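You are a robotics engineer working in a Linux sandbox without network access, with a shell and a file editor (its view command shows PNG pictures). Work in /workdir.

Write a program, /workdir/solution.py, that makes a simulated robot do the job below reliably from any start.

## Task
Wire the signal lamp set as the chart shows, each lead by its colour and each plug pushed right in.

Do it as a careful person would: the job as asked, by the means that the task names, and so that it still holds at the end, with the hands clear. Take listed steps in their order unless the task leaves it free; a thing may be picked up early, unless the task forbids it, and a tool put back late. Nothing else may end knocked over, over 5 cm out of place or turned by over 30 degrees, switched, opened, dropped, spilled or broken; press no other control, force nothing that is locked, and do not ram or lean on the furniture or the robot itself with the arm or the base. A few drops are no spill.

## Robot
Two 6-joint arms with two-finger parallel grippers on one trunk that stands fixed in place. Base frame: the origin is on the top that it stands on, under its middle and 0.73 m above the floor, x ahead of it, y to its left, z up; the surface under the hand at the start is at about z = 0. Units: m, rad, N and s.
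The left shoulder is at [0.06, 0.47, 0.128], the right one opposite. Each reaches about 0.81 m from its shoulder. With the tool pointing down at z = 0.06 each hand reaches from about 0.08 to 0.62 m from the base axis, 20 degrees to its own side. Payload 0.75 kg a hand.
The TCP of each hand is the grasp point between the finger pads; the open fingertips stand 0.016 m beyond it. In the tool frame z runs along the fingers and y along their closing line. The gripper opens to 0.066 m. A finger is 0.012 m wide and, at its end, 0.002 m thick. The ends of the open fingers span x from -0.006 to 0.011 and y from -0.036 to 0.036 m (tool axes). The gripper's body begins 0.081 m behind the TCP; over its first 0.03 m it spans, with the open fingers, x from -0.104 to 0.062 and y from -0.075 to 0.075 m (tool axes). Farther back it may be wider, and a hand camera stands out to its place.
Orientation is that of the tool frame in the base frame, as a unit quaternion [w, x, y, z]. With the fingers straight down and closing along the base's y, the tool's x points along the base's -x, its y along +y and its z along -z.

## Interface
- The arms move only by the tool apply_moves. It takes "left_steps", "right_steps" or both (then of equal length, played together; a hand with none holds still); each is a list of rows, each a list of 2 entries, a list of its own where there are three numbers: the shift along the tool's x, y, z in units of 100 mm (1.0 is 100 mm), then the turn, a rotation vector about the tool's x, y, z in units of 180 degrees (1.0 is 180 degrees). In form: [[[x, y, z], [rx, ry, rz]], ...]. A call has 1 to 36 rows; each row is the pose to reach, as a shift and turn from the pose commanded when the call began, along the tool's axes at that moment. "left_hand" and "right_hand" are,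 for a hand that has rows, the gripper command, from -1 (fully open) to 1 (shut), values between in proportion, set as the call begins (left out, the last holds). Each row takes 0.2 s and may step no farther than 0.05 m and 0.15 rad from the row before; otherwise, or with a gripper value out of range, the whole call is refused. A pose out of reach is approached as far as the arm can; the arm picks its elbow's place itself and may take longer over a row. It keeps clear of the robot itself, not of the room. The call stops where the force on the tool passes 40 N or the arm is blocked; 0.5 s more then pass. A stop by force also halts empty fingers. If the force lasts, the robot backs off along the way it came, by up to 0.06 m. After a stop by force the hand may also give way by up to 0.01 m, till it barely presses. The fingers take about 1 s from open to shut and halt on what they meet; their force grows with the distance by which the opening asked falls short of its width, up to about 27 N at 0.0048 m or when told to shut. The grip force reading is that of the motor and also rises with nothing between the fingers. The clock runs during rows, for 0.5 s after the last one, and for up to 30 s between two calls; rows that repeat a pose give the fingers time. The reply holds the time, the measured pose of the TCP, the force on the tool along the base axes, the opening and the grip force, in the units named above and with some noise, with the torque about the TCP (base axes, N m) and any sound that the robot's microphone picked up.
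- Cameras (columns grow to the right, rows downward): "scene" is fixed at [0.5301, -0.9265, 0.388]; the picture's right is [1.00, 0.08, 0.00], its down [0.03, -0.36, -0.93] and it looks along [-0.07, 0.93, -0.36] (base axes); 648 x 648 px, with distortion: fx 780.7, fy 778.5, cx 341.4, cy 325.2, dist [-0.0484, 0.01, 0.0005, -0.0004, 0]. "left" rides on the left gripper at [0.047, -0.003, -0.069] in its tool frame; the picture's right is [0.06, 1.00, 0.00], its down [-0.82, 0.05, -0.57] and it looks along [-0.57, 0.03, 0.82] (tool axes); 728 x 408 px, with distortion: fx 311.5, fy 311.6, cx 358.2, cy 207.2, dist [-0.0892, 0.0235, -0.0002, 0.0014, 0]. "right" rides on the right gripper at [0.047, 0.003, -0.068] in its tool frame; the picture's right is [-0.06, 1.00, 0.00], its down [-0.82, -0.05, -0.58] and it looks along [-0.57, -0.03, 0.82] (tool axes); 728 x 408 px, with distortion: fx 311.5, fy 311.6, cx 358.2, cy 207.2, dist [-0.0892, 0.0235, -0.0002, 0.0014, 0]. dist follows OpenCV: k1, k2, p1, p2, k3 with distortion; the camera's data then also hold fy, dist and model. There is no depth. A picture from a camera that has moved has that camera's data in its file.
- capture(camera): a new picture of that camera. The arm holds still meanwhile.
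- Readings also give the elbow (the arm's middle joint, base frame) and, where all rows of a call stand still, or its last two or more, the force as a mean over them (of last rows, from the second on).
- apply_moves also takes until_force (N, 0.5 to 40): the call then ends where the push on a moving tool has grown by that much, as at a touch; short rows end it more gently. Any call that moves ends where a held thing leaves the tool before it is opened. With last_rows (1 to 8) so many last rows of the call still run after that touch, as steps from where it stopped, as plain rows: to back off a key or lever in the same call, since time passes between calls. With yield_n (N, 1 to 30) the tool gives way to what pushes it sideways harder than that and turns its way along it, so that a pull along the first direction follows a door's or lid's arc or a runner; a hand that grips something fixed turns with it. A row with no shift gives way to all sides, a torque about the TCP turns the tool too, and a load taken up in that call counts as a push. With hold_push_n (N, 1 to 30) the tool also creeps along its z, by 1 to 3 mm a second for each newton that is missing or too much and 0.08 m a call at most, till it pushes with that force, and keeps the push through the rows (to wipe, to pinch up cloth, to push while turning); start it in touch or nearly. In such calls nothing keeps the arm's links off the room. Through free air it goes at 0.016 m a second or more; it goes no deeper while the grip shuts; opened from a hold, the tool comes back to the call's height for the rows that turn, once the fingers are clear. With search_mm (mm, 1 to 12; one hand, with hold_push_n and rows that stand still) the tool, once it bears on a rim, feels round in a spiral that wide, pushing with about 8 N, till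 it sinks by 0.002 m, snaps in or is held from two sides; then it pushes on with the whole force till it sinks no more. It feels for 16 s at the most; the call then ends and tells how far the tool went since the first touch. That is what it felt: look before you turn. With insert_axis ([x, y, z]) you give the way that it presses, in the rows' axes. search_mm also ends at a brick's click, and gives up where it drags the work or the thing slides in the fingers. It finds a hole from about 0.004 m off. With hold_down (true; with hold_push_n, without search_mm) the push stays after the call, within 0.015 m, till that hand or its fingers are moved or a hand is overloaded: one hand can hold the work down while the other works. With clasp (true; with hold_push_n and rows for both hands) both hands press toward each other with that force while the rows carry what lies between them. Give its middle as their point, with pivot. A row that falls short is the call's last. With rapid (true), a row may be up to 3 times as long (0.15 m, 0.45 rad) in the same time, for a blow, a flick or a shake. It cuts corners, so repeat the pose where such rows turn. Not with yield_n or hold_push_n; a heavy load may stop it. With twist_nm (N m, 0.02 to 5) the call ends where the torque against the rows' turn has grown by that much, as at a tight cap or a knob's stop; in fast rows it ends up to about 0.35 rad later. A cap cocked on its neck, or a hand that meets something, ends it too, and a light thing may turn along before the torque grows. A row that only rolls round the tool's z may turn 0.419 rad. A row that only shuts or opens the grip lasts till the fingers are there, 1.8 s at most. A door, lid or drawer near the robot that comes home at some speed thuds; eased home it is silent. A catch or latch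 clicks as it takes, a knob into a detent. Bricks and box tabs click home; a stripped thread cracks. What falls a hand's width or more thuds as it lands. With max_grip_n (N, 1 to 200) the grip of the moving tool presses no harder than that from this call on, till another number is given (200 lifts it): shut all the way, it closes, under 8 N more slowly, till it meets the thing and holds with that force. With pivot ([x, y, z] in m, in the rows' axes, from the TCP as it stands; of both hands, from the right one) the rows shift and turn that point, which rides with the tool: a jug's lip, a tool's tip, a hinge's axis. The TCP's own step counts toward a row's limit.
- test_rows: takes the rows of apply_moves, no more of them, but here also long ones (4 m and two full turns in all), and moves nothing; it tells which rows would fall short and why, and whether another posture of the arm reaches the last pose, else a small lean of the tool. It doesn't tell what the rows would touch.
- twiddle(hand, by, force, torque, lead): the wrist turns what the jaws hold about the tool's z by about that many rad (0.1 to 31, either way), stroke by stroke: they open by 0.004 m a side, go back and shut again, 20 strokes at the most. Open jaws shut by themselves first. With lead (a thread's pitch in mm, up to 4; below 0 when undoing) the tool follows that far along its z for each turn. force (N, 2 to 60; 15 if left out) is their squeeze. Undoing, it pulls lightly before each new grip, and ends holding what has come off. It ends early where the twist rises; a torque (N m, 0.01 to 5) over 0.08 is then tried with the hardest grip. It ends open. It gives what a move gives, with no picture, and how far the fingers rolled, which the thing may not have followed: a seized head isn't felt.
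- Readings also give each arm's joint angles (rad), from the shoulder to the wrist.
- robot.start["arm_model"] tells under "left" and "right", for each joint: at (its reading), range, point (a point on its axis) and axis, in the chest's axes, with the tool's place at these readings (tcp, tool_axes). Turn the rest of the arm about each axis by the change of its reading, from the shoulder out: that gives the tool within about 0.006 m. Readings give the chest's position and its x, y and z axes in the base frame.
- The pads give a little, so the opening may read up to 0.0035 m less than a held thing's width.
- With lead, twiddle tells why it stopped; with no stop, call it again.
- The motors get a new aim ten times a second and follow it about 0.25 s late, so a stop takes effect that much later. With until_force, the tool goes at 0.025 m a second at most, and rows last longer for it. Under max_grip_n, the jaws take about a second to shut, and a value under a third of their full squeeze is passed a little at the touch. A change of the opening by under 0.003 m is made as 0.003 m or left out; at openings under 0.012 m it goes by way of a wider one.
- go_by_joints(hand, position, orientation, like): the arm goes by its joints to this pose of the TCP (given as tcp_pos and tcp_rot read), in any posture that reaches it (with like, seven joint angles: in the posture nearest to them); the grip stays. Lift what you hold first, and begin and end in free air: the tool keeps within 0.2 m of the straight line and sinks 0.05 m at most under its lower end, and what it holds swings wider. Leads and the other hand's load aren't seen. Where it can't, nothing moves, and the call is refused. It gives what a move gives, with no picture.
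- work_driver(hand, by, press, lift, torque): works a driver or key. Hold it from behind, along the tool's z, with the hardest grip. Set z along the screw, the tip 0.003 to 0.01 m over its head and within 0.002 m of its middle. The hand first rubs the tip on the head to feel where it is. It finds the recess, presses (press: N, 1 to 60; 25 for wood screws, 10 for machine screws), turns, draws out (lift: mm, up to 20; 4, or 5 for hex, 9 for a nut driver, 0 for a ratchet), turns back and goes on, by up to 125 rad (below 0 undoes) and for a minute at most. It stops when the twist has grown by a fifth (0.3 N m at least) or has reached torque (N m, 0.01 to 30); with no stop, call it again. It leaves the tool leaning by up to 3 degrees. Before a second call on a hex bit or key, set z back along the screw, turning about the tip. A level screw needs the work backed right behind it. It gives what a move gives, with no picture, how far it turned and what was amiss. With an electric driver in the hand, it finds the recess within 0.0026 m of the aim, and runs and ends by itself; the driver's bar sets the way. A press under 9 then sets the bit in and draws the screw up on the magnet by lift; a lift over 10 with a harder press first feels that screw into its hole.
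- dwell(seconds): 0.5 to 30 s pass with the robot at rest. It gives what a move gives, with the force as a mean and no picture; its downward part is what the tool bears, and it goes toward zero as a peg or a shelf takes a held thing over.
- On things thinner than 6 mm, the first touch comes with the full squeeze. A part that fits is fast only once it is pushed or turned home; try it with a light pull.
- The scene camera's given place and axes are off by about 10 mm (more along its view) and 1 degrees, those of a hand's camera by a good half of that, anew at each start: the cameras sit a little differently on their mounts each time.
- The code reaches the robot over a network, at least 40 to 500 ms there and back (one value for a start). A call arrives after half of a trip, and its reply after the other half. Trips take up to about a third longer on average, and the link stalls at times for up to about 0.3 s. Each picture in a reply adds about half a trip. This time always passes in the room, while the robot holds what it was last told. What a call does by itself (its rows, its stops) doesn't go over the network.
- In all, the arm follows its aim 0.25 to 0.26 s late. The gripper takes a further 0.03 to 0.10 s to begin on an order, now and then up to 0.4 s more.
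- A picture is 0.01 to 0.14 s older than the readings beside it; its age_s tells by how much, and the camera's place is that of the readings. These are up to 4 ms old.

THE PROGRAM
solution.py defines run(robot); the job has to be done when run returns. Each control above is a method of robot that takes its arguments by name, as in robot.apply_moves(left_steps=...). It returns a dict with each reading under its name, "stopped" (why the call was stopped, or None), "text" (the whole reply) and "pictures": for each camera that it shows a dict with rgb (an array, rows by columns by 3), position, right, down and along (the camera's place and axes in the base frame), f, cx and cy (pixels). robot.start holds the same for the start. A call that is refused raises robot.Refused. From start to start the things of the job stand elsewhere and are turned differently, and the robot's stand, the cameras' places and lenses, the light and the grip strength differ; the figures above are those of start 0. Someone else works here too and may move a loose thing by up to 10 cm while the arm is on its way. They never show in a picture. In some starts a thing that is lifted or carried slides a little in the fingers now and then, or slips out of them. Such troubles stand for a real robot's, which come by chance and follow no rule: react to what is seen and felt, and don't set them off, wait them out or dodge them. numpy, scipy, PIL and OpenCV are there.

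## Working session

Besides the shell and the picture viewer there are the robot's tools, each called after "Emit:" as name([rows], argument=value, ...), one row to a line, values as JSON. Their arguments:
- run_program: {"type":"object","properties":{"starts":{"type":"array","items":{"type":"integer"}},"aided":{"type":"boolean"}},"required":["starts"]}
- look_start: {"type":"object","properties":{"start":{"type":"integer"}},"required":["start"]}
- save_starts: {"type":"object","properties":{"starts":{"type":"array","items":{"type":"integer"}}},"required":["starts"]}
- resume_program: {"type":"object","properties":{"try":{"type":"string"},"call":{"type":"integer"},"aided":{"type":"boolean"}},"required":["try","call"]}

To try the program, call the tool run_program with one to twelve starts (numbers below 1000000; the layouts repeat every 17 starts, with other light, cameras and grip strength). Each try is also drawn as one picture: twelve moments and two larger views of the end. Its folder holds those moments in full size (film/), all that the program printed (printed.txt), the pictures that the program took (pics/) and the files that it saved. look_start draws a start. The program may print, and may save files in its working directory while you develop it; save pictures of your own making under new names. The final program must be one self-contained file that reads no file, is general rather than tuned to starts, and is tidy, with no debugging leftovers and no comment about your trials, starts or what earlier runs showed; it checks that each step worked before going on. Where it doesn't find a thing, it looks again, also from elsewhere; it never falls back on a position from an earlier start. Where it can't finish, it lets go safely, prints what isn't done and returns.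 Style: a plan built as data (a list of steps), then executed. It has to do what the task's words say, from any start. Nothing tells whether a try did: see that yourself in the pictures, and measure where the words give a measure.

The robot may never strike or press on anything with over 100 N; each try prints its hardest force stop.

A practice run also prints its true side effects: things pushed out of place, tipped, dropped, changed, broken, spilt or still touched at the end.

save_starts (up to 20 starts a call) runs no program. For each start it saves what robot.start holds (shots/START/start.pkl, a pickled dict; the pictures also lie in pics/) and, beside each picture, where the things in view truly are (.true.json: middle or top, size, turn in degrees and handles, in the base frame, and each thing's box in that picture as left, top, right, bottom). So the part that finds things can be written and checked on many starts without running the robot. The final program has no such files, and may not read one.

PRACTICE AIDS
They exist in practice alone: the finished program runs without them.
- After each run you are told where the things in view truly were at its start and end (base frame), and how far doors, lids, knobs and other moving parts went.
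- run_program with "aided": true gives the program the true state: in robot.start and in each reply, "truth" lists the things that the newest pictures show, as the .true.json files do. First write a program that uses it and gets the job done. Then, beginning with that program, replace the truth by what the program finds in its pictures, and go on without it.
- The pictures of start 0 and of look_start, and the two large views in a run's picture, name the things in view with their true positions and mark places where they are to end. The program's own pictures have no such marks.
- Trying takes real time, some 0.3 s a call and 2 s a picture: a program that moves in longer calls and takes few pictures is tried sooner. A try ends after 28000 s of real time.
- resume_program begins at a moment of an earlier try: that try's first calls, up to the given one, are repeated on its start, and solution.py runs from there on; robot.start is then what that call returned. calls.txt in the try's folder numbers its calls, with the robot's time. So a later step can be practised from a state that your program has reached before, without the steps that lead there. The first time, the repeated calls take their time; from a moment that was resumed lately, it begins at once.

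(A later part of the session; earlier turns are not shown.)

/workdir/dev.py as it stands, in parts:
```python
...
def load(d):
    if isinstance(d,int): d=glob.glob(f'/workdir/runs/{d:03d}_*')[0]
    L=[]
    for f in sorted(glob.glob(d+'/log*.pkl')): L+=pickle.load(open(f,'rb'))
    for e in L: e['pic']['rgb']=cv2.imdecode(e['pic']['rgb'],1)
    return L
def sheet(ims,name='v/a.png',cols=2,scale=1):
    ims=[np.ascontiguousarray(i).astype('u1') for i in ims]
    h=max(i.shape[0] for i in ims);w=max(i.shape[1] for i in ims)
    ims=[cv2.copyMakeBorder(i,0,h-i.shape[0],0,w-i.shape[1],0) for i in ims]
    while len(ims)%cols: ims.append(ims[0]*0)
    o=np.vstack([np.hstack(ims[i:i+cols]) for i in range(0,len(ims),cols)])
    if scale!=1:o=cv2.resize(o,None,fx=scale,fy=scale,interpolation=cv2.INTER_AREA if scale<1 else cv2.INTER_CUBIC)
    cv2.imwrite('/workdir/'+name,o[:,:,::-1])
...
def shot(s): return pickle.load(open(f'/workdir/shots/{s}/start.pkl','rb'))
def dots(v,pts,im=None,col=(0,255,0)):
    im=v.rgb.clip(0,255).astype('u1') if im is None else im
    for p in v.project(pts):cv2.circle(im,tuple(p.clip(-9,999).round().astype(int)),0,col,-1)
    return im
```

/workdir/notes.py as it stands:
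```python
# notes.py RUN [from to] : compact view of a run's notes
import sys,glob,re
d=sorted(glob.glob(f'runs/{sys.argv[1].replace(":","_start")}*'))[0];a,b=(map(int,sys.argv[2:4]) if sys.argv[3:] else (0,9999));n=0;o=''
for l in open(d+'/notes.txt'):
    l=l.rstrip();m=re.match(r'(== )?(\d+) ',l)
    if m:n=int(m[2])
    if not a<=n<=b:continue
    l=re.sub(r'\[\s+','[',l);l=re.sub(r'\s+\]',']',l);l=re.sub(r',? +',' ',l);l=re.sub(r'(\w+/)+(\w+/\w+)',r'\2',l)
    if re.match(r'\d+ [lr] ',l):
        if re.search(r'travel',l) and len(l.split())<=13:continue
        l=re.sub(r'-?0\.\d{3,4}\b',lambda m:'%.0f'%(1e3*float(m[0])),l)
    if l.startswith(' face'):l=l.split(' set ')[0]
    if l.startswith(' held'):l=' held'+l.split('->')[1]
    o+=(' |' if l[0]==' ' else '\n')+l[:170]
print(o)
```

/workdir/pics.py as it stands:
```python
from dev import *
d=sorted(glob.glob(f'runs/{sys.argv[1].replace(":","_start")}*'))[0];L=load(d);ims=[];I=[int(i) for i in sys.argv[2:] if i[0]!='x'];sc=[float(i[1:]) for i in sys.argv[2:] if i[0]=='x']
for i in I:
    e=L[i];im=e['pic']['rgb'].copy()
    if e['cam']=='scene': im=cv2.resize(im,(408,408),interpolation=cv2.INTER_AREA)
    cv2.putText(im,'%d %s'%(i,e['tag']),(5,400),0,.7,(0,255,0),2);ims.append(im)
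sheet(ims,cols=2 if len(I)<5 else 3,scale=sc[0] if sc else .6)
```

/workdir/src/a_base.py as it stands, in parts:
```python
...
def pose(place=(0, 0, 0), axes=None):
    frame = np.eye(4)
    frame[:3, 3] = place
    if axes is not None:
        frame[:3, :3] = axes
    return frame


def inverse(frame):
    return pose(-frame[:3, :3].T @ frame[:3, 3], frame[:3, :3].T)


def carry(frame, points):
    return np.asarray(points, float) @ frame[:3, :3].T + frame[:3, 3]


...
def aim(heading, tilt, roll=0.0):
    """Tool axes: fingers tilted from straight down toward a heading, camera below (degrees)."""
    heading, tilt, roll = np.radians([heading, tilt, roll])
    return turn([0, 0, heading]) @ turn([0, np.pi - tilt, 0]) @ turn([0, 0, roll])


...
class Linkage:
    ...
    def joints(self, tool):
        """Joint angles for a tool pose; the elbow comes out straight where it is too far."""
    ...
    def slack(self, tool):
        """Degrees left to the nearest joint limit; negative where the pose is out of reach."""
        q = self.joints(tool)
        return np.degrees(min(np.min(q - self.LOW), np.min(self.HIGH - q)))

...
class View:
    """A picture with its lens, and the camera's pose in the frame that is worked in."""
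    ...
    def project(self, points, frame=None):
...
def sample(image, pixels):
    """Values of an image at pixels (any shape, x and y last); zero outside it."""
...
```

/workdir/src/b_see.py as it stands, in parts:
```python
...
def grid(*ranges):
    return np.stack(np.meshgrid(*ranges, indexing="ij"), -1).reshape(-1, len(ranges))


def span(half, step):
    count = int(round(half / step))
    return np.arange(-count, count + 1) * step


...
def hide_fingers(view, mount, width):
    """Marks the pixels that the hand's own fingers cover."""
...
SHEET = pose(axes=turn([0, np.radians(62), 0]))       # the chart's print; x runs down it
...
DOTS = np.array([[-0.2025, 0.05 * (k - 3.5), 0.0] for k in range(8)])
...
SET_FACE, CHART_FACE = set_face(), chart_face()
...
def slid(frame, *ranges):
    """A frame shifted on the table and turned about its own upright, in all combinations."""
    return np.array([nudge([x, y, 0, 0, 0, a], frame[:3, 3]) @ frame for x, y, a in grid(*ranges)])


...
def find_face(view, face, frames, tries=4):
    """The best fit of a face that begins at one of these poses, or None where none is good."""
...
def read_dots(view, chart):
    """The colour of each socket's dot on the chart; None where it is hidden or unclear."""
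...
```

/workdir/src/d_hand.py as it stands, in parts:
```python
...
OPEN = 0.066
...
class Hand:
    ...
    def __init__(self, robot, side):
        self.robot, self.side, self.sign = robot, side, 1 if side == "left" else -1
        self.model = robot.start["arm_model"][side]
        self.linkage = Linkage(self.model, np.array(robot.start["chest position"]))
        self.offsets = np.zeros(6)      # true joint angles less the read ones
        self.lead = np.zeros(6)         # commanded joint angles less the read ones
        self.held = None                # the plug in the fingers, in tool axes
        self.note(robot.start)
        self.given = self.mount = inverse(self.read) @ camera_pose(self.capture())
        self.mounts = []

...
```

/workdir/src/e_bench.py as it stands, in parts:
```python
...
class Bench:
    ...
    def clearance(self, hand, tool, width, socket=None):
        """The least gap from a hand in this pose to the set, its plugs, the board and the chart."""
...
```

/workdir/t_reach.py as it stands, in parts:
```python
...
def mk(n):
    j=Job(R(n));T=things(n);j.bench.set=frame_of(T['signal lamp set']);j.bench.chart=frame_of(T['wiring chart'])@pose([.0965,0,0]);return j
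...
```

```bash
cd /workdir && python notes.py 018:1 203 217 | cut -c1-200;python notes.py 018:1 391 409 | cut -c1-200; python notes.py 018:1 721 735 | cut -c1-200; python pics.py 018:1 69 70 73 74 x0.85
```

```text
203 PIC 54 right pick/check_grip | held 22.1@101 d0.0 s0.61 | grip False err [-1.8 -0.6 1.6] tilt 87/85 z0.082 tip [98.2 -77.9 81.9]
== 203 make_upright red 6
204 r hand_over/travel 30 [564 98 118] F [2.1 1.0 1.4] w 11 31
205 PIC 55 right hand_over/check_grip | held 21.5@98 d-2.1 s0.58 | grip False err [-0.5 -1.2 1.] tilt 21/23 z0.115 tip [142.1 82.2 89.5]
206 l make_upright/hand_over 28 [0.57 160 152] F [1.8 -1.2 2.9] w 45 0
207 PIC 56 left make_upright/hand_over | face 111/82 [0.2 0.4 -2.7]
208 l make_upright/hand_over 5 [564 139 132] F [12.3 -4.0 0.7] w 45 0
209 l settle/shift 7 [562 132 135] F [-9.4 4.0 -1.4] w 45 0 | off [0.4 -0.2 4.4] lead [-1. 1. 1.] want [-0.69 -0.56 -0.87] got [-0.7 -0.04 -0.7 0.01 -0.24 0.21]
210 l settle/shift 7 [562 132 130] F [-1.8 0.9 2.1] w 45 0 | off [-0.1 0. 0.] lead [-1. -1. -1.] want [0. -0.35 0.16] got [-0. -0.03 0.77 -0.02 -0.37 0.28]
211 l hand_over/grip 1 [562 133 127] F [-3.7 2.2 0.3] w 11 31
212 r let_go/grip 1 [566 97 114] F [2.2 2.8 -0.8] w 40 0
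213 r make_upright/hand_over 9 [540 2 131] F [6.5 5.2 -2.4] w 40 0
214 r park/travel 27 [416 -414 224] F [5.0 1.1 1.7] w 40 0
215 PIC 57 left hand_over/check_grip | held 39.4@28 d-0.1 s0.76 | face 142/25 [0.4 0.2 -1.1] | grip True err [-0. 0.3 1.8] tilt 23/23 z0.112 tip [142.1 82.1 87.5]
== 215 plug_in red 6
216 l plug_in/travel 12 [543 156 106] F [1.8 -1.4 2.3] w 11 31
217 l plug_in/enter 11 [464 168 103] F [7.0 -4.5 -0.5] w 11 31

391 PIC 107 left pick/check_grip | held 39.8@54 d1.8 s0.98 | grip False err [0.6 -0.6 1.2] tilt 83/89 z0.081 tip [188.8 282. 78.5]
== 391 make_upright yellow 4
392 l swing/travel 34 [551 317 78] F [0.9 -0.1 2.8] w 11 31
393 l make_upright/swing 6 [547 317 53] F [0.6 0.6 1.6] w 11 31
394 l swing/bear_down 8 [548 317 52] F [1.1 -0.5 5.5] w 11 14
395 l swing/bear_down 6 [550 313 53] F [2.4 -1.2 6.6] w 11 14
396 l swing/bear_down 6 [551 311 54] F [2.1 -1.8 7.2] w 11 14
397 l swing/bear_down 6 [552 312 55] F [1.7 -0.2 6.1] w 11 14
398 l swing/grip 1 [552 312 55] F [1.7 -0.4 5.7] w 11 31
399 l make_upright/swing 4 [549 312 92] F [-0.5 0.5 -3.3] w 11 31
400 PIC 108 left swing/check_grip | held 38.5@49 d0.2 s0.98 | face 42/10 [-0.8 0.6 -0.2] | grip True err [1.8 -0.8 1.6] tilt 12/11 z0.074 tip [134.9 283.7 47.7]
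401 l swing/travel 11 [552 319 0.08] F [1.6 -0.3 2.4] w 11 31
402 l make_upright/swing 6 [546 319 52] F [-0.1 1.0 2.2] w 11 31
403 l swing/bear_down 8 [546 319 52] F [-1.9 0.5 6.3] w 11 14
404 l swing/bear_down 6 [548 317 53] F [0.0 -0.7 7.9] w 11 14
405 l swing/bear_down 6 [549 316 54] F [0.2 0.2 7.8] w 11 14
406 l swing/bear_down 6 [550 315 54] F [-0.5 0.1 7.5] w 11 13
407 l swing/grip 1 [550 315 54] F [1.2 -1.1 7.5] w 11 31
408 l make_upright/swing 4 [547 314 94] F [-0.4 -0.8 -3.2] w 11 30
409 PIC 109 left swing/check_grip | held 37.6@38 d0.3 s0.98 | face 56/6 [-0.8 -2. -1.1] | grip True err [2.2 -0.1 2.8] tilt 0/1 z0.077 tip [137.4 279.2 51.3]
== 409 plug_in yellow 4

721 PIC 179 right pick/check_grip | held 23.0@79 d0.0 s0.00 | grip False err [-2. 4.3 -3.] tilt 89/96 z0.086 tip [96.8 -208.6 82.6]
== 721 make_upright blue 5
722 r hand_over/travel 36 [582 57 172] F [-6.8 -4.4 -0.2] w 11 31
723 r hand_over/travel 8 [588 70 117] F [1.9 -0.4 0.9] w 11 31
724 PIC 180 right hand_over/check_grip | held 23.0@79 d0.0 s0.00 | grip False err [-0.3 -0.1 -4.7] tilt 19/20 z0.117 tip [175.4 52.9 85.3]
725 l make_upright/hand_over 28 [585 122 154] F [1.3 -0.6 2.2] w 45 0
726 PIC 181 left make_upright/hand_over | face 87/36 [1. 0.9 -1.7]
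727 l make_upright/hand_over 5 [578 102 125] F [-7.1 2.1 -0.9] w 45 0
728 l settle/shift 7 [581 96 132] F [-10.7 5.2 -1.9] w 45 0 | off [1. -0.4 4.2] lead [-1. -1. 1.] want [-0.42 -0.93 -2.16] got [-0.38 -0.76 -2.45 -0.18 -0.13 0.15]
729 l settle/shift 7 [580 96 127] F [1.9 -0.1 1.4] w 45 0 | off [0.1 0.2 -1.3] lead [-1. -1. -1.] want [-0.01 -0.15 0.41] got [-0.01 0.07 1.07 -0.01 -0.47 0.16]
730 l settle/shift 7 [580 96 126] F [8.6 -2.7 1.7] w 45 0 | off [-0.4 0.1 -2.] lead [-1. -1. 1.] want [-0.02 0.11 -0.01] got [-0.06 -0.09 -0.12 0.16 0.18 -0.32]
731 l hand_over/grip 1 [580 97 126] F [9.9 -4.5 1.9] w 11 31
732 r let_go/grip 1 [581 76 115] F [-3.4 -2.9 0.9] w 39 0
733 r make_upright/hand_over 9 [546 -10 146] F [6.4 4.4 -1.9] w 40 0
734 r park/travel 26 [416 -413 224] F [5.6 0.6 0.6] w 40 0
735 PIC 182 left hand_over/check_grip | held 33.5@25 d-0.1 s0.71 | face 68/24 [0.9 4.1 1.1] | grip True err [-0.2 0.2 1.4] tilt 22/23 z0.114 tip [172. 49.5 88.9]
== 735 plug_in blue 5
```

View /workdir/v/a.png

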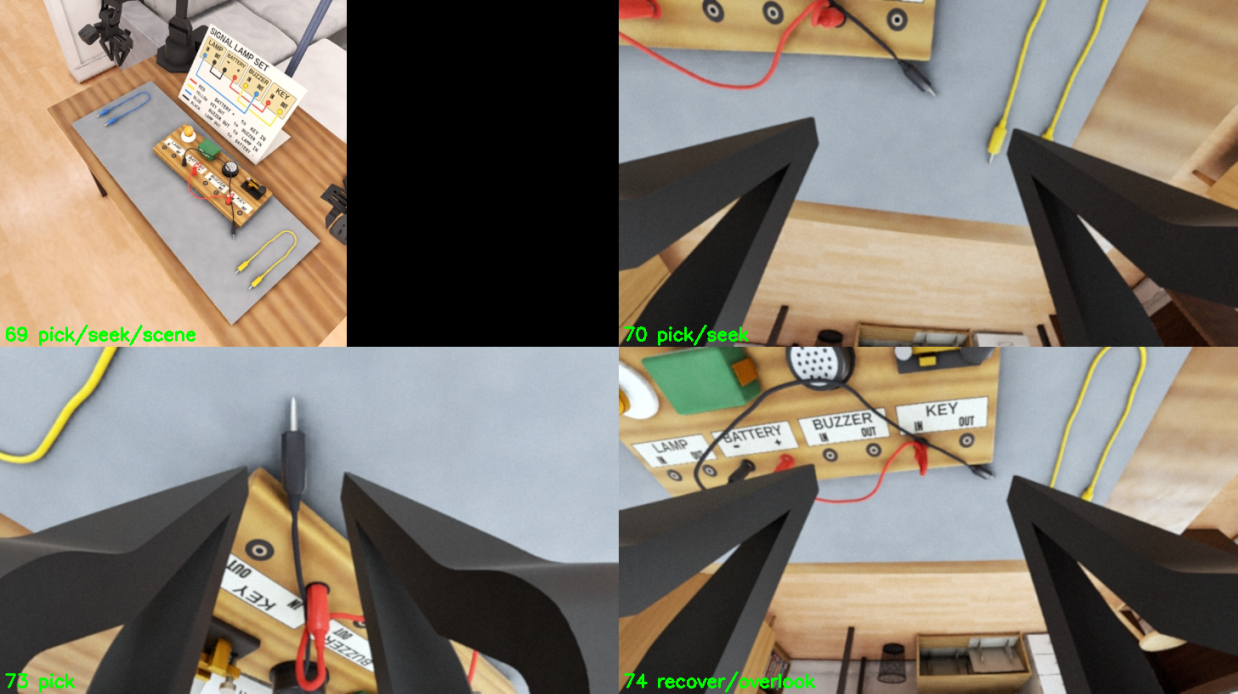

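```bash
cd /workdir
nproc; cat src/b_see.py; python notes.py 018:12 17 40 | cut -c1-220;  python notes.py 018:3 17 40 | cut -c1-220
```

```text
2

# ------------------------------------------------------- seeing the fingers

# One finger's outline (tool axes, y from its pad): back, tip's outer and inner corners, pad.
FINGER = np.array([[0.0127, 0.0114, -0.006], [0.0084, 0.0016, 0.016], [0.0084, 0.0, 0.016],
                   [-0.0016, 0.0, 0.016], [-0.0165, 0.0041, -0.025]])


def grid(*ranges):
    return np.stack(np.meshgrid(*ranges, indexing="ij"), -1).reshape(-1, len(ranges))


def span(half, step):
    count = int(round(half / step))
    return np.arange(-count, count + 1) * step


def finger_edges(width):
    """Points on both fingers' outlines, and for each a point a little farther round."""
    corners = FINGER + [0, width / 2, 0]
    points, onward = [], []
    for side in (1, -1):
        for index, count in ((0, 10), (2, 8), (3, 12)):
            first, second = corners[index:index + 2] * [1, side, 1]
            share = np.linspace(0.1, 0.9, count)[:, None]
            points.append(first + share * (second - first))
            onward.append(first + (share - 0.01 * side) * (second - first))
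    return np.vstack(points), np.vstack(onward)


def fit_mount(view, given, width):
    """The hand camera's pose in the tool, from its view of the fingers, and the share that fits."""
    points, onward = finger_edges(width)

    def outline(change):
        frame = given @ nudge(change)
        pixels = view.project(points, frame)
        return pixels, sideways(pixels, view.project(onward, frame))

    light = view.rgb.max(axis=2)
    shade = blur(np.log(light + 20), 2)
    shifts = grid(span(0.016, 0.001), span(0.016, 0.001), span(0.028, 0.002))
    pixels = view.project(points - (shifts @ given[:3, :3].T)[:, None], given)
    normals = outline(np.zeros(6))[1]
    steps = sample(shade, pixels + 5 * normals) - sample(shade, pixels - 5 * normals)
    shift = shifts[np.clip(steps, -0.6, 0.6).mean(axis=1).argmax()]
    dark = -blur(light, 0.8)
    change, seen, fits = fit_outline(lambda probes: sample(dark, probes), view.clear, outline,
                                     [*shift, 0, 0, 0], [0.02] * 6, (8, 5, 3, 2, 2), 15)
    return given @ nudge(change), np.sum(fits & seen) / max(np.sum(seen), 30)


def hide_fingers(view, mount, width):
    """Marks the pixels that the hand's own fingers cover."""
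    back = FINGER[1] + 1.6 * (FINGER[0] - FINGER[1])
    pad = FINGER[3] + 1.6 * (FINGER[4] - FINGER[3])
    corners = np.vstack([back, FINGER, pad]) + [0, width / 2, 0]
    covered = np.zeros(view.clear.shape, np.uint8)
    for side in (1, -1):
        pixels = view.project(corners * [1, side, 1], mount)
        far = view.centre[0] + 900 * side
        rim = np.vstack([pixels, [pixels[-1, 0], 900], [far, 900], [far, pixels[0, 1] - 60]])
        cv2.fillPoly(covered, [np.round(rim).astype(np.int32)], 1)
    view.clear = 1 - cv2.dilate(covered, np.ones((3, 3), np.uint8)).astype(np.float32)


# --------------------------------------------- seeing the set and the chart
# The set's frame: origin on the table under its middle, x toward the sockets, y along their row.
# The chart's frame: origin at the middle of its foot, x out of its front.

BOARD_Z = 0.009
BOARD_MIDDLE, BOARD_HALF = np.array([0.085, 0.0]), np.array([0.185, 0.44])
SET_Z, SET_HALF = 0.037, np.array([0.08, 0.2])
LABELS = np.array([[0.022, 0.098 * k] for k in (-1.5, -0.5, 0.5, 1.5)])
LABEL_HALF = np.array([0.0145, 0.0435])
SOCKETS = np.array([[0.05, y + side * 0.024, SET_Z] for y in LABELS[:, 1] for side in (-1, 1)])
RING = 0.0085

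SHEET = pose(axes=turn([0, np.radians(62), 0]))       # the chart's print; x runs down it
SHEET_HALF = np.array([0.15, 0.21])
PANELS = np.array([[-0.2265, 0.1 * k] for k in (-1.5, -0.5, 0.5, 1.5)])
PANEL_HALF = np.array([0.0375, 0.046])
DOTS = np.array([[-0.2025, 0.05 * (k - 3.5), 0.0] for k in range(8)])


def outside(points, middles, half):
    """How far points lie outside the nearest of some rectangles; negative within."""
    return np.max(np.abs(points[..., None, :2] - middles) - half, axis=-1).min(axis=-1)


def rectangle_edges(middles, half, counts, tint):
    for middle in middles:
        corners = middle + half * [[1, 1], [1, -1], [-1, -1], [-1, 1], [1, 1]]
        for first, second, count in zip(corners, corners[1:], counts * 2):
            for share in np.linspace(0.08, 0.92, count):
                yield first + share * (second - first), first + (share + 0.01) * (second - first), tint


def ring_edges(middles, radius, tint):
    for middle in middles:
        for a in np.linspace(0, 2 * np.pi, 16, endpoint=False):
            yield *(middle + radius * np.array([np.cos(b), np.sin(b)]) for b in (a, a - 0.02)), tint


class Face:
    """A flat print: points that are tan or not, and edges at which a tint falls off."""

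    def __init__(self, plane, points, depth_in_tan, edges):
        def lift(flat):
            return carry(plane, np.pad(flat, ((0, 0), (0, 1))))

        clear = np.abs(depth_in_tan) > 0.001
        self.points, self.tan = lift(points[clear]), depth_in_tan[clear] > 0
        edge, onward, self.tints = map(np.array, zip(*edges))
        self.edge, self.onward = lift(edge), lift(onward)


def set_face():
    points = grid(np.arange(-0.002, 0.095, 0.0058), span(0.215, 0.0082))
    ring = np.linalg.norm(points[:, None] - SOCKETS[:, :2], axis=2).min(axis=1) - RING
    wood = np.min([outside(points, LABELS, LABEL_HALF), ring, -outside(points, [[0, 0]], SET_HALF)], axis=0)
    return Face(pose([0, 0, SET_Z]), points, wood,
                [*rectangle_edges(LABELS, LABEL_HALF, (14, 6), (0, 0, 1)),
                 *ring_edges(SOCKETS[:, :2], RING, (0.5, -1.7, 0.5))])


def chart_face():
    points = grid(np.arange(-0.29, -0.12, 0.012), span(0.205, 0.0102))
    return Face(SHEET, points, -outside(points, PANELS, PANEL_HALF),
                rectangle_edges(PANELS, PANEL_HALF, (10, 8), (0, 0, -1)))


SET_FACE, CHART_FACE = set_face(), chart_face()


def match_face(view, face, frames):
    """For each candidate pose of a face, how well the picture bears out where it is tan."""
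    soft = blur(view.rgb, 1.0)
    tan = np.clip((soft[..., 1] - soft[..., 2]) / (soft[..., 1] + soft[..., 2] + 30), -0.05, 0.2)
    image = np.dstack([tan, view.clear])
    scores = []
    for part in np.array_split(frames, -(-len(frames) // 200)):
        placed = face.points @ part[:, :3, :3].transpose(0, 2, 1) + part[:, None, :3, 3]
        value, weight = np.moveaxis(sample(image, view.project(placed)), -1, 0)
        total = weight.sum(axis=1, keepdims=True) + 1e-6
        a = value - (value * weight).sum(axis=1, keepdims=True) / total
        b = face.tan - (face.tan * weight).sum(axis=1, keepdims=True) / total
        spread = np.sqrt((weight * a * a).sum(axis=1) * (weight * b * b).sum(axis=1))
        scores.append((weight * a * b).sum(axis=1) / (spread + 2.0))
    return np.concatenate(scores)


def slid(frame, *ranges):
    """A frame shifted on the table and turned about its own upright, in all combinations."""
    return np.array([nudge([x, y, 0, 0, 0, a], frame[:3, 3]) @ frame for x, y, a in grid(*ranges)])


Sighting = namedtuple("Sighting", "frame pivot hits misses")


def fit_face(view, face, frame, reach):
    """Fits a face to the picture's edges, from a guess that is good to about the reach (m)."""
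    edge = carry(frame, face.edge)
    shown = sample(view.clear, view.project(edge)) > 0.5
    if shown.sum() < 25:
        return None
    distance = np.linalg.norm(edge - view.frame[:3, 3], axis=1)
    pivot = np.average(edge, axis=0, weights=shown / distance ** 2)
    away = np.linalg.norm(pivot - view.frame[:3, 3])

    def outline(change):
        placed = nudge(change, pivot) @ frame
        pixels = view.project(carry(placed, face.edge))
        return pixels, sideways(pixels, view.project(carry(placed, face.onward)))

    soft = blur(view.rgb, 0.7)
    widest = np.clip(reach * view.focal[0] / away, 4, 10)
    change, seen, fits = fit_outline(
        lambda probes: np.einsum("npc,nc->np", sample(soft, probes), face.tints), view.clear, outline,
        np.zeros(6), [reach] * 3 + [4 * reach] * 3, (*np.geomspace(widest, 1.5, 6), 1.5), 18)
    near = seen & (distance < 1.6 * away)
    return Sighting(nudge(change, pivot) @ frame, pivot, np.sum(near & fits), np.sum(near & ~fits))


def find_face(view, face, frames, tries=4):
    """The best fit of a face that begins at one of these poses, or None where none is good."""
    scores = match_face(view, face, frames)
    found = []
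    while len(found) < tries and scores.max() > 0.15:
        frame = frames[scores.argmax()]
        scores[np.linalg.norm(frames[:, :3, 3] - frame[:3, 3], axis=1) < 0.02] = 0
        finer = slid(frame, span(0.006, 0.003), span(0.006, 0.003), span(0.02, 0.02))
        found.append(fit_face(view, face, finer[match_face(view, face, finer).argmax()], 0.01))
    return best_sighting(found)


def best_sighting(sightings):
    good = [s for s in sightings if s and s.hits >= max(25, 1.2 * s.misses)]
    return max(good, key=lambda s: s.hits - 0.7 * s.misses, default=None)


def read_dots(view, chart):
    """The colour of each socket's dot on the chart; None where it is hidden or unclear."""
    angles = np.linspace(0, 2 * np.pi, 8, endpoint=False)
    disc = 0.003 * np.column_stack([np.cos(angles), np.sin(angles), 0 * angles])
    beside = np.array([[0, 0.015, 0], [0, -0.015, 0], [0.023, 0.013, 0], [0.023, -0.013, 0]])
    colours = []
    for dot in DOTS:
        pixels = view.project(carry(chart @ SHEET, dot + np.vstack([disc, beside])))
        rgb = sample(view.rgb, pixels) + 1
        ink, panel, paper = np.median(rgb[:8], axis=0), rgb[8:10], rgb[10:]
        r, g, b = ink / paper.mean(axis=0)
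        fits = {"red": r - g > 0.25, "yellow": min(r, g) - b > 0.42, "blue": b - r > 0.25,
                "black": max(r, g, b) < 0.5 and np.ptp([r, g, b]) < 0.15}
        plain = (sample(view.clear, pixels).min() > 0.9 and paper.min() > 60
                 and np.all(np.abs(panel[:, 0] / paper[:, 0] - 0.92) < 0.2))
        names = [name for name, fit in fits.items() if fit and plain]
        colours.append(names[0] if len(names) == 1 else None)
    return colours

17 PIC 7 right find_set | face 64/7 [-0.2 0.1 0.7]
18 r park/travel 16 [405 -420 220] F [1.2 1.3 -2.5] w 66 0
== 18 read_chart
19 PIC 8 scene chart_views/scene
20 l read_chart/chart_views 32 [434 171 227] F [1.2 -1.1 1.4] w 66 0 left hand out of reach approached as far as the arm can: row 30 (row 30: joint 5 at its end (1 is at 
!! the left hand was stopped: out of reach
21 l recover 3 [434 171 227] F [1.0 0.3 1.6] w 66 0
22 l recover/grip 1 [434 171 227] F [1.3 -1.0 1.6] w 66 0
23 l park/travel 33 [415 414 217] F [4.3 -1.0 1.8] w 66 0
24 r recover 3 [405 -420 0.22] F [0.6 -0.2 -2.7] w 66 0
25 r recover/grip 1 [405 -420 0.22] F [0.4 0.2 -3.1] w 66 0
== 25 read_chart
26 PIC 9 scene chart_views/scene
27 l read_chart/chart_views 32 [428 171 225] F [0.2 0.7 0.7] w 66 0 left hand out of reach approached as far as the arm can: row 30 (row 30: joint 5 at its end (1 is at t
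!! the left hand was stopped: out of reach

17 PIC 7 right find_set | face 91/8 [0.1 0.4 1.]
18 r park/travel 20 [416 -423 221] F [4.8 1.1 1.0] w 66 0
== 18 read_chart
19 PIC 8 scene chart_views/scene
20 l read_chart/chart_views 32 [440 164 214] F [7.0 -4.2 1.2] w 66 0
21 PIC 9 left read_chart/chart_views
22 l park/travel 34 [423 418 228] F [5.4 -0.6 1.7] w 66 0
23 r read_chart/chart_views 32 [438 -177 222] F [1.8 0.9 0.9] w 66 0 right hand out of reach approached as far as the arm can: row 30 (row 30: joint 5 at its end (1 is at
!! the right hand was stopped: out of reach
24 l recover 3 [423 418 228] F [4.9 -0.8 2.6] w 66 0
25 l recover/grip 1 [423 418 228] F [5.2 -1.1 1.5] w 66 0
26 r recover 3 [438 -177 222] F [2.1 0.2 2.2] w 66 0
27 r recover/grip 1 [438 -177 222] F [2.3 0.8 1.3] w 66 0
28 r park/travel 33 [418 -421 217] F [5.3 0.8 2.8] w 66 0
== 28 read_chart
29 PIC 10 scene chart_views/scene
30 l read_chart/chart_views 32 [439 162 219] F [-11.4 3.4 -2.8] w 66 0
31 PIC 11 left read_chart/chart_views
32 l park/travel 34 [423 418 224] F [5.1 -0.8 0.8] w 66 0
33 r read_chart/chart_views 32 [435 -179 220] F [-8.6 -4.1 -2.2] w 66 0 right hand out of reach approached as far as the arm can: row 30 (row 30: joint 5 at its end (1 is
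!! the right hand was stopped: out of reach
```

```bash
cd /workdir && cat > t1.py <<'E'
from dev import *
ims=[]
for d,i in(('runs/018_start12',8),('runs/018_start3',9),('runs/018_start3',8)):
    e=load(d)[i];S=e['set']
    if e['cam']=='scene':
        v=View(e['pic']);s=find_face(v,SET_FACE,slid(S,span(0.08, 0.01), span(0.125, 0.0125), span(0.07, 0.07)));print(s and s[2:])
        if s:v.frame=S@inverse(s.frame)@v.frame
    else:
        v=View(e['pic'],e['tool']@e['mount']);hide_fingers(v,e['mount'],e['width'])
    s=find_face(v,CHART_FACE,slid(S@pose([-.16,0,0]),span(0.12, 0.015), span(0.27, 0.015), span(0.35, 0.07)),tries=6)
    print(s and (s[2:],read_dots(v,s.frame)));ims.append(dots(v,carry(s.frame,CHART_FACE.edge)) if s else v.rgb)
sheet(ims,cols=3,scale=.65)
print(np.degrees(shot(1)['arm_model']['left']['range']).round())
E
python t1.py
```

```text
(np.int64(288), np.int64(0))
((np.int64(72), np.int64(60)), ['blue', 'black', 'black', 'red', None, None, None, None])
((np.int64(81), np.int64(15)), ['blue', 'black', 'black', 'red', None, None, 'red', 'yellow'])
(np.int64(286), np.int64(2))
None
[[-175.  175.]
 [-104.   70.]
 [   0.    0.]
 [   2.  178.]
 [-175.  175.]
 [-105.  126.]
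 [-175.  175.]]
```

View /workdir/v/a.png

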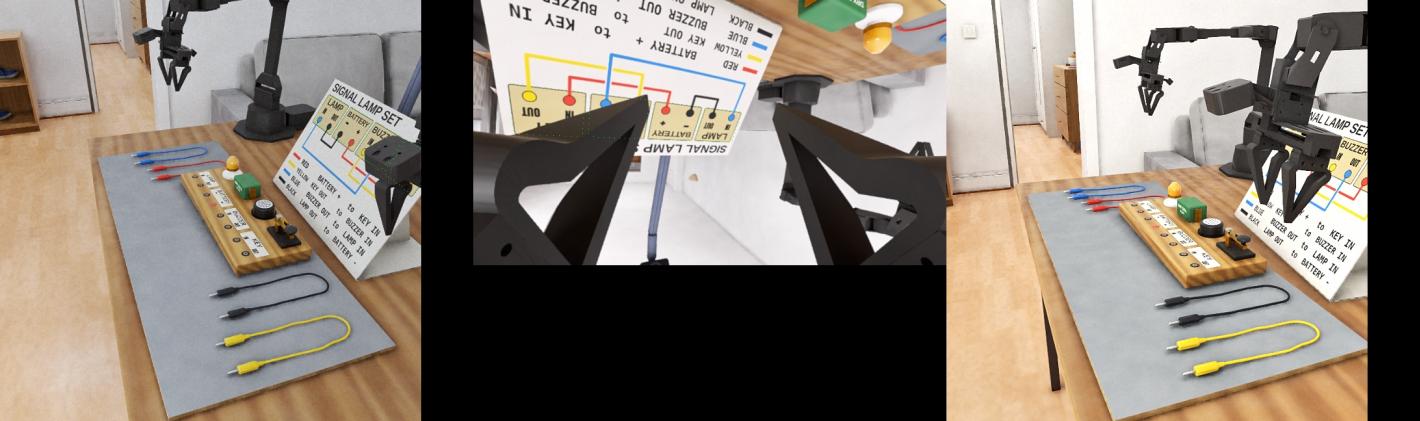

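```bash
cd /workdir && sed -n 1,25p t_reach.py; cat > t1.py <<'E'
exec(open('t_reach.py').read().split('\nif __name__')[0].split('\nfor ')[0])
Js=[mk(n) for n in range(17)]
e=load('runs/018_start3')[9];v=View(e['pic']);hide_fingers(v,e['mount'],e['width']);v.clear=cv2.erode(np.pad(v.clear,1),np.ones((25,25)))[1:-1,1:-1]
h=Js[0].hands[0];res=[]
D=np.array([carry(j.bench.chart@SHEET,DOTS) for j in Js]);D=np.vstack([D,D*[1,-1,1]]);print(D.min((0,1)),D.max((0,1)))
for x,y,z,hd,t,r in grid([.42,.48,.54,.6],[.04,.1,.16,.22,.28],[.16,.22,.28],[90,110,130,150,170],[15,30,45,60,75,90],[-60,-30,0,30,60]):
    T=pose([x,y,z],aim(-hd,t,r))
    if h.slack(T)<8:continue
    v.frame=T@e['mount'];ok=sample(v.clear,v.project(D))>.9
    res.append((ok.mean(),x,y,z,hd,t,r,ok.mean(0).round(1)))
res.sort(key=lambda r:-r[0])
for r in res[:8]+[r for r in res if r[6]==0][:6]:
    T=pose(r[1:4],aim(-r[4],*r[5:7]));print(np.array(r[:7]),r[7],np.degrees(h.linkage.joints(T)).round(),round(min(j.bench.clearance(j.hands[0],T,OPEN) for j in Js),3))
E
python t1.py
```

```text
from dev import *
class R:
    def __init__(s,n):s.start=shot(n)
    def capture(s,camera):return s.start
def mk(n):
    j=Job(R(n));T=things(n);j.bench.set=frame_of(T['signal lamp set']);j.bench.chart=frame_of(T['wiring chart'])@pose([.0965,0,0]);return j
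W='blue black black red yellow blue red yellow'.split()
if __name__=='__main__':
  for n in range(17):
    j=mk(n);o=[]
    for s in (3,6,2,1,7,4,0,5):
        h=j.hands[W[s] in('red','blue')];r=[]
        for a in range(22,63,4):
            c,l=j.plugging(h,s,gripped(.038,a))
            if c<25:r.append(a)
        o.append('%d:%s'%(s,'%d-%d'%(r[0],r[-1]) if r else '-----'));j.bench.filled[s]=W[s]
    print(n,j.bench.set[:2,3].round(2),round(heading_of(j.bench.set[:3,0])),*o)
[ 0.129  -0.3239  0.1788] [0.2328 0.3239 0.1788]
[  0.989   0.42    0.22    0.22  130.     75.      0.   ] [1.  1.  1.  1.  1.  1.  1.  0.9] [-12.  48.  64. -66. 111. 114.] 0.061
[  0.989   0.54    0.28    0.22  110.     60.     60.   ] [1.  1.  1.  1.  1.  1.  1.  0.9] [ -3.  38.  38. -59. 105. 158.] 0.072
[  0.9816   0.42     0.28     0.28   110.      75.      30.    ] [1.  1.  1.  1.  1.  1.  1.  0.9] [ -1.  64.  78. -70. 104. 139.] 0.076
[  0.9816   0.48     0.16     0.22   130.      60.      60.    ] [1.  1.  1.  1.  1.  1.  1.  0.9] [-18.  31.  25. -60. 112. 155.] 0.044
[  0.9779   0.42     0.28     0.16   110.      90.       0.    ] [0.9 1.  1.  1.  1.  1.  1.  0.9] [ -0.  49.  90. -77. 105. 133.] 0.064
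[  0.9743   0.42     0.28     0.22   110.      75.       0.    ] [0.9 1.  1.  1.  1.  1.  1.  0.9] [ -1.  60.  84. -68. 100. 118.] 0.076
[  0.9743   0.42     0.28     0.22   130.      60.     -30.    ] [0.9 1.  1.  1.  1.  1.  1.  0.9] [ -7.  54.  65. -51. 112.  88.] 0.069
[  0.9743   0.42     0.28     0.28   110.      60.       0.    ] [0.9 1.  1.  1.  1.  1.  1.  0.9] [ -4.  67.  72. -58. 101. 103.] 0.074
[  0.989   0.42    0.22    0.22  130.     75.      0.   ] [1.  1.  1.  1.  1.  1.  1.  0.9] [-12.  48.  64. -66. 111. 114.] 0.061
[  0.9779   0.42     0.28     0.16   110.      90.       0.    ] [0.9 1.  1.  1.  1.  1.  1.  0.9] [ -0.  49.  90. -77. 105. 133.] 0.064
[  0.9743   0.42     0.28     0.22   110.      75.       0.    ] [0.9 1.  1.  1.  1.  1.  1.  0.9] [ -1.  60.  84. -68. 100. 118.] 0.076
[  0.9743   0.42     0.28     0.28   110.      60.       0.    ] [0.9 1.  1.  1.  1.  1.  1.  0.9] [ -4.  67.  72. -58. 101. 103.] 0.074
[  0.9669   0.48     0.28     0.28   110.      60.       0.    ] [0.9 1.  1.  1.  1.  1.  0.9 0.9] [ -3.  54.  53. -59. 105.  98.] 0.074
[  0.9632   0.48     0.28     0.16   110.      75.       0.    ] [0.9 1.  1.  1.  1.  1.  0.9 0.9] [ -1.  45.  71. -68. 100. 121.] 0.075
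```

```bash
cd /workdir && sed -n 1,4p runs/018_start1/calls.txt | cut -c1-200; cat > t_time.py <<'E'
import re,sys,glob,collections
d=sorted(glob.glob(f'runs/{sys.argv[1].replace(":","_start")}*'))[0]
T={}
for l in open(d+'/calls.txt'):
    m=re.findall(r'[\d.]+',l)
    if len(m)>1 and l.strip()[0].isdigit():T[int(float(m[0]))]=float(m[1])
A=collections.defaultdict(lambda:[0,0,0])
for l in open(d+'/notes.txt'):
    w=l.split()
    if not w or not w[0].isdigit() or l[0]==' ':continue
    n=int(w[0])
    if n not in T or n-1 not in T:continue
    k='PIC '+w[4] if w[1]=='PIC' else w[2];a=A[k];a[0]+=1;a[1]+=T[n]-T[n-1];a[2]+=0 if w[1]=='PIC' else int(w[3])*.2+.5
for k,a in sorted(A.items(),key=lambda x:-x[1][1])[:24]:print(k,a[0],'tot %.0f each %.1f rows %.1f'%(a[1],a[1]/a[0],a[2]/a[0]))
E
python t_time.py 018:1
```

```text
1 0.4 s capture
2 1.1 s capture
3 5.7 s apply_moves
4 9.9 s apply_moves
plug_in/enter 82 tot 212 each 2.6 rows 1.8
plug_in/press 51 tot 205 each 4.0 rows 3.5
plug_in/enter/shift 56 tot 153 each 2.7 rows 1.9
pick/seek/travel 36 tot 140 each 3.9 rows 3.0
pick/travel 16 tot 111 each 7.0 rows 5.5
make_upright/swing/bear_down 44 tot 104 each 2.4 rows 1.8
pick/seek/park/travel 20 tot 90 each 4.5 rows 3.4
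make_upright/swing/travel 12 tot 87 each 7.3 rows 5.9
plug_in/enter/press 20 tot 85 each 4.2 rows 3.7
plug_in/travel 16 tot 84 each 5.2 rows 3.7
pick 30 tot 68 each 2.3 rows 1.6
recover/overlook/travel 12 tot 51 each 4.3 rows 3.7
make_upright/swing 22 tot 45 each 2.1 rows 1.5
recover 24 tot 45 each 1.9 rows 1.2
PIC plug_in/enter/check_grip 76 tot 41 each 0.5 rows 0.0
recover/park/travel 6 tot 33 each 5.5 rows 5.0
finish/lay_down/travel 6 tot 33 each 5.5 rows 4.9
pick/settle/shift 12 tot 30 each 2.5 rows 1.9
recover/grip 18 tot 27 each 1.5 rows 0.7
finish/park/travel 4 tot 26 each 6.4 rows 5.6
make_upright/hand_over 6 tot 25 each 4.2 rows 3.3
find_set/travel 4 tot 23 each 5.7 rows 3.9
plug_in/park/travel 4 tot 22 each 5.5 rows 4.9
make_upright/hand_over/travel 3 tot 20 each 6.6 rows 5.4
```

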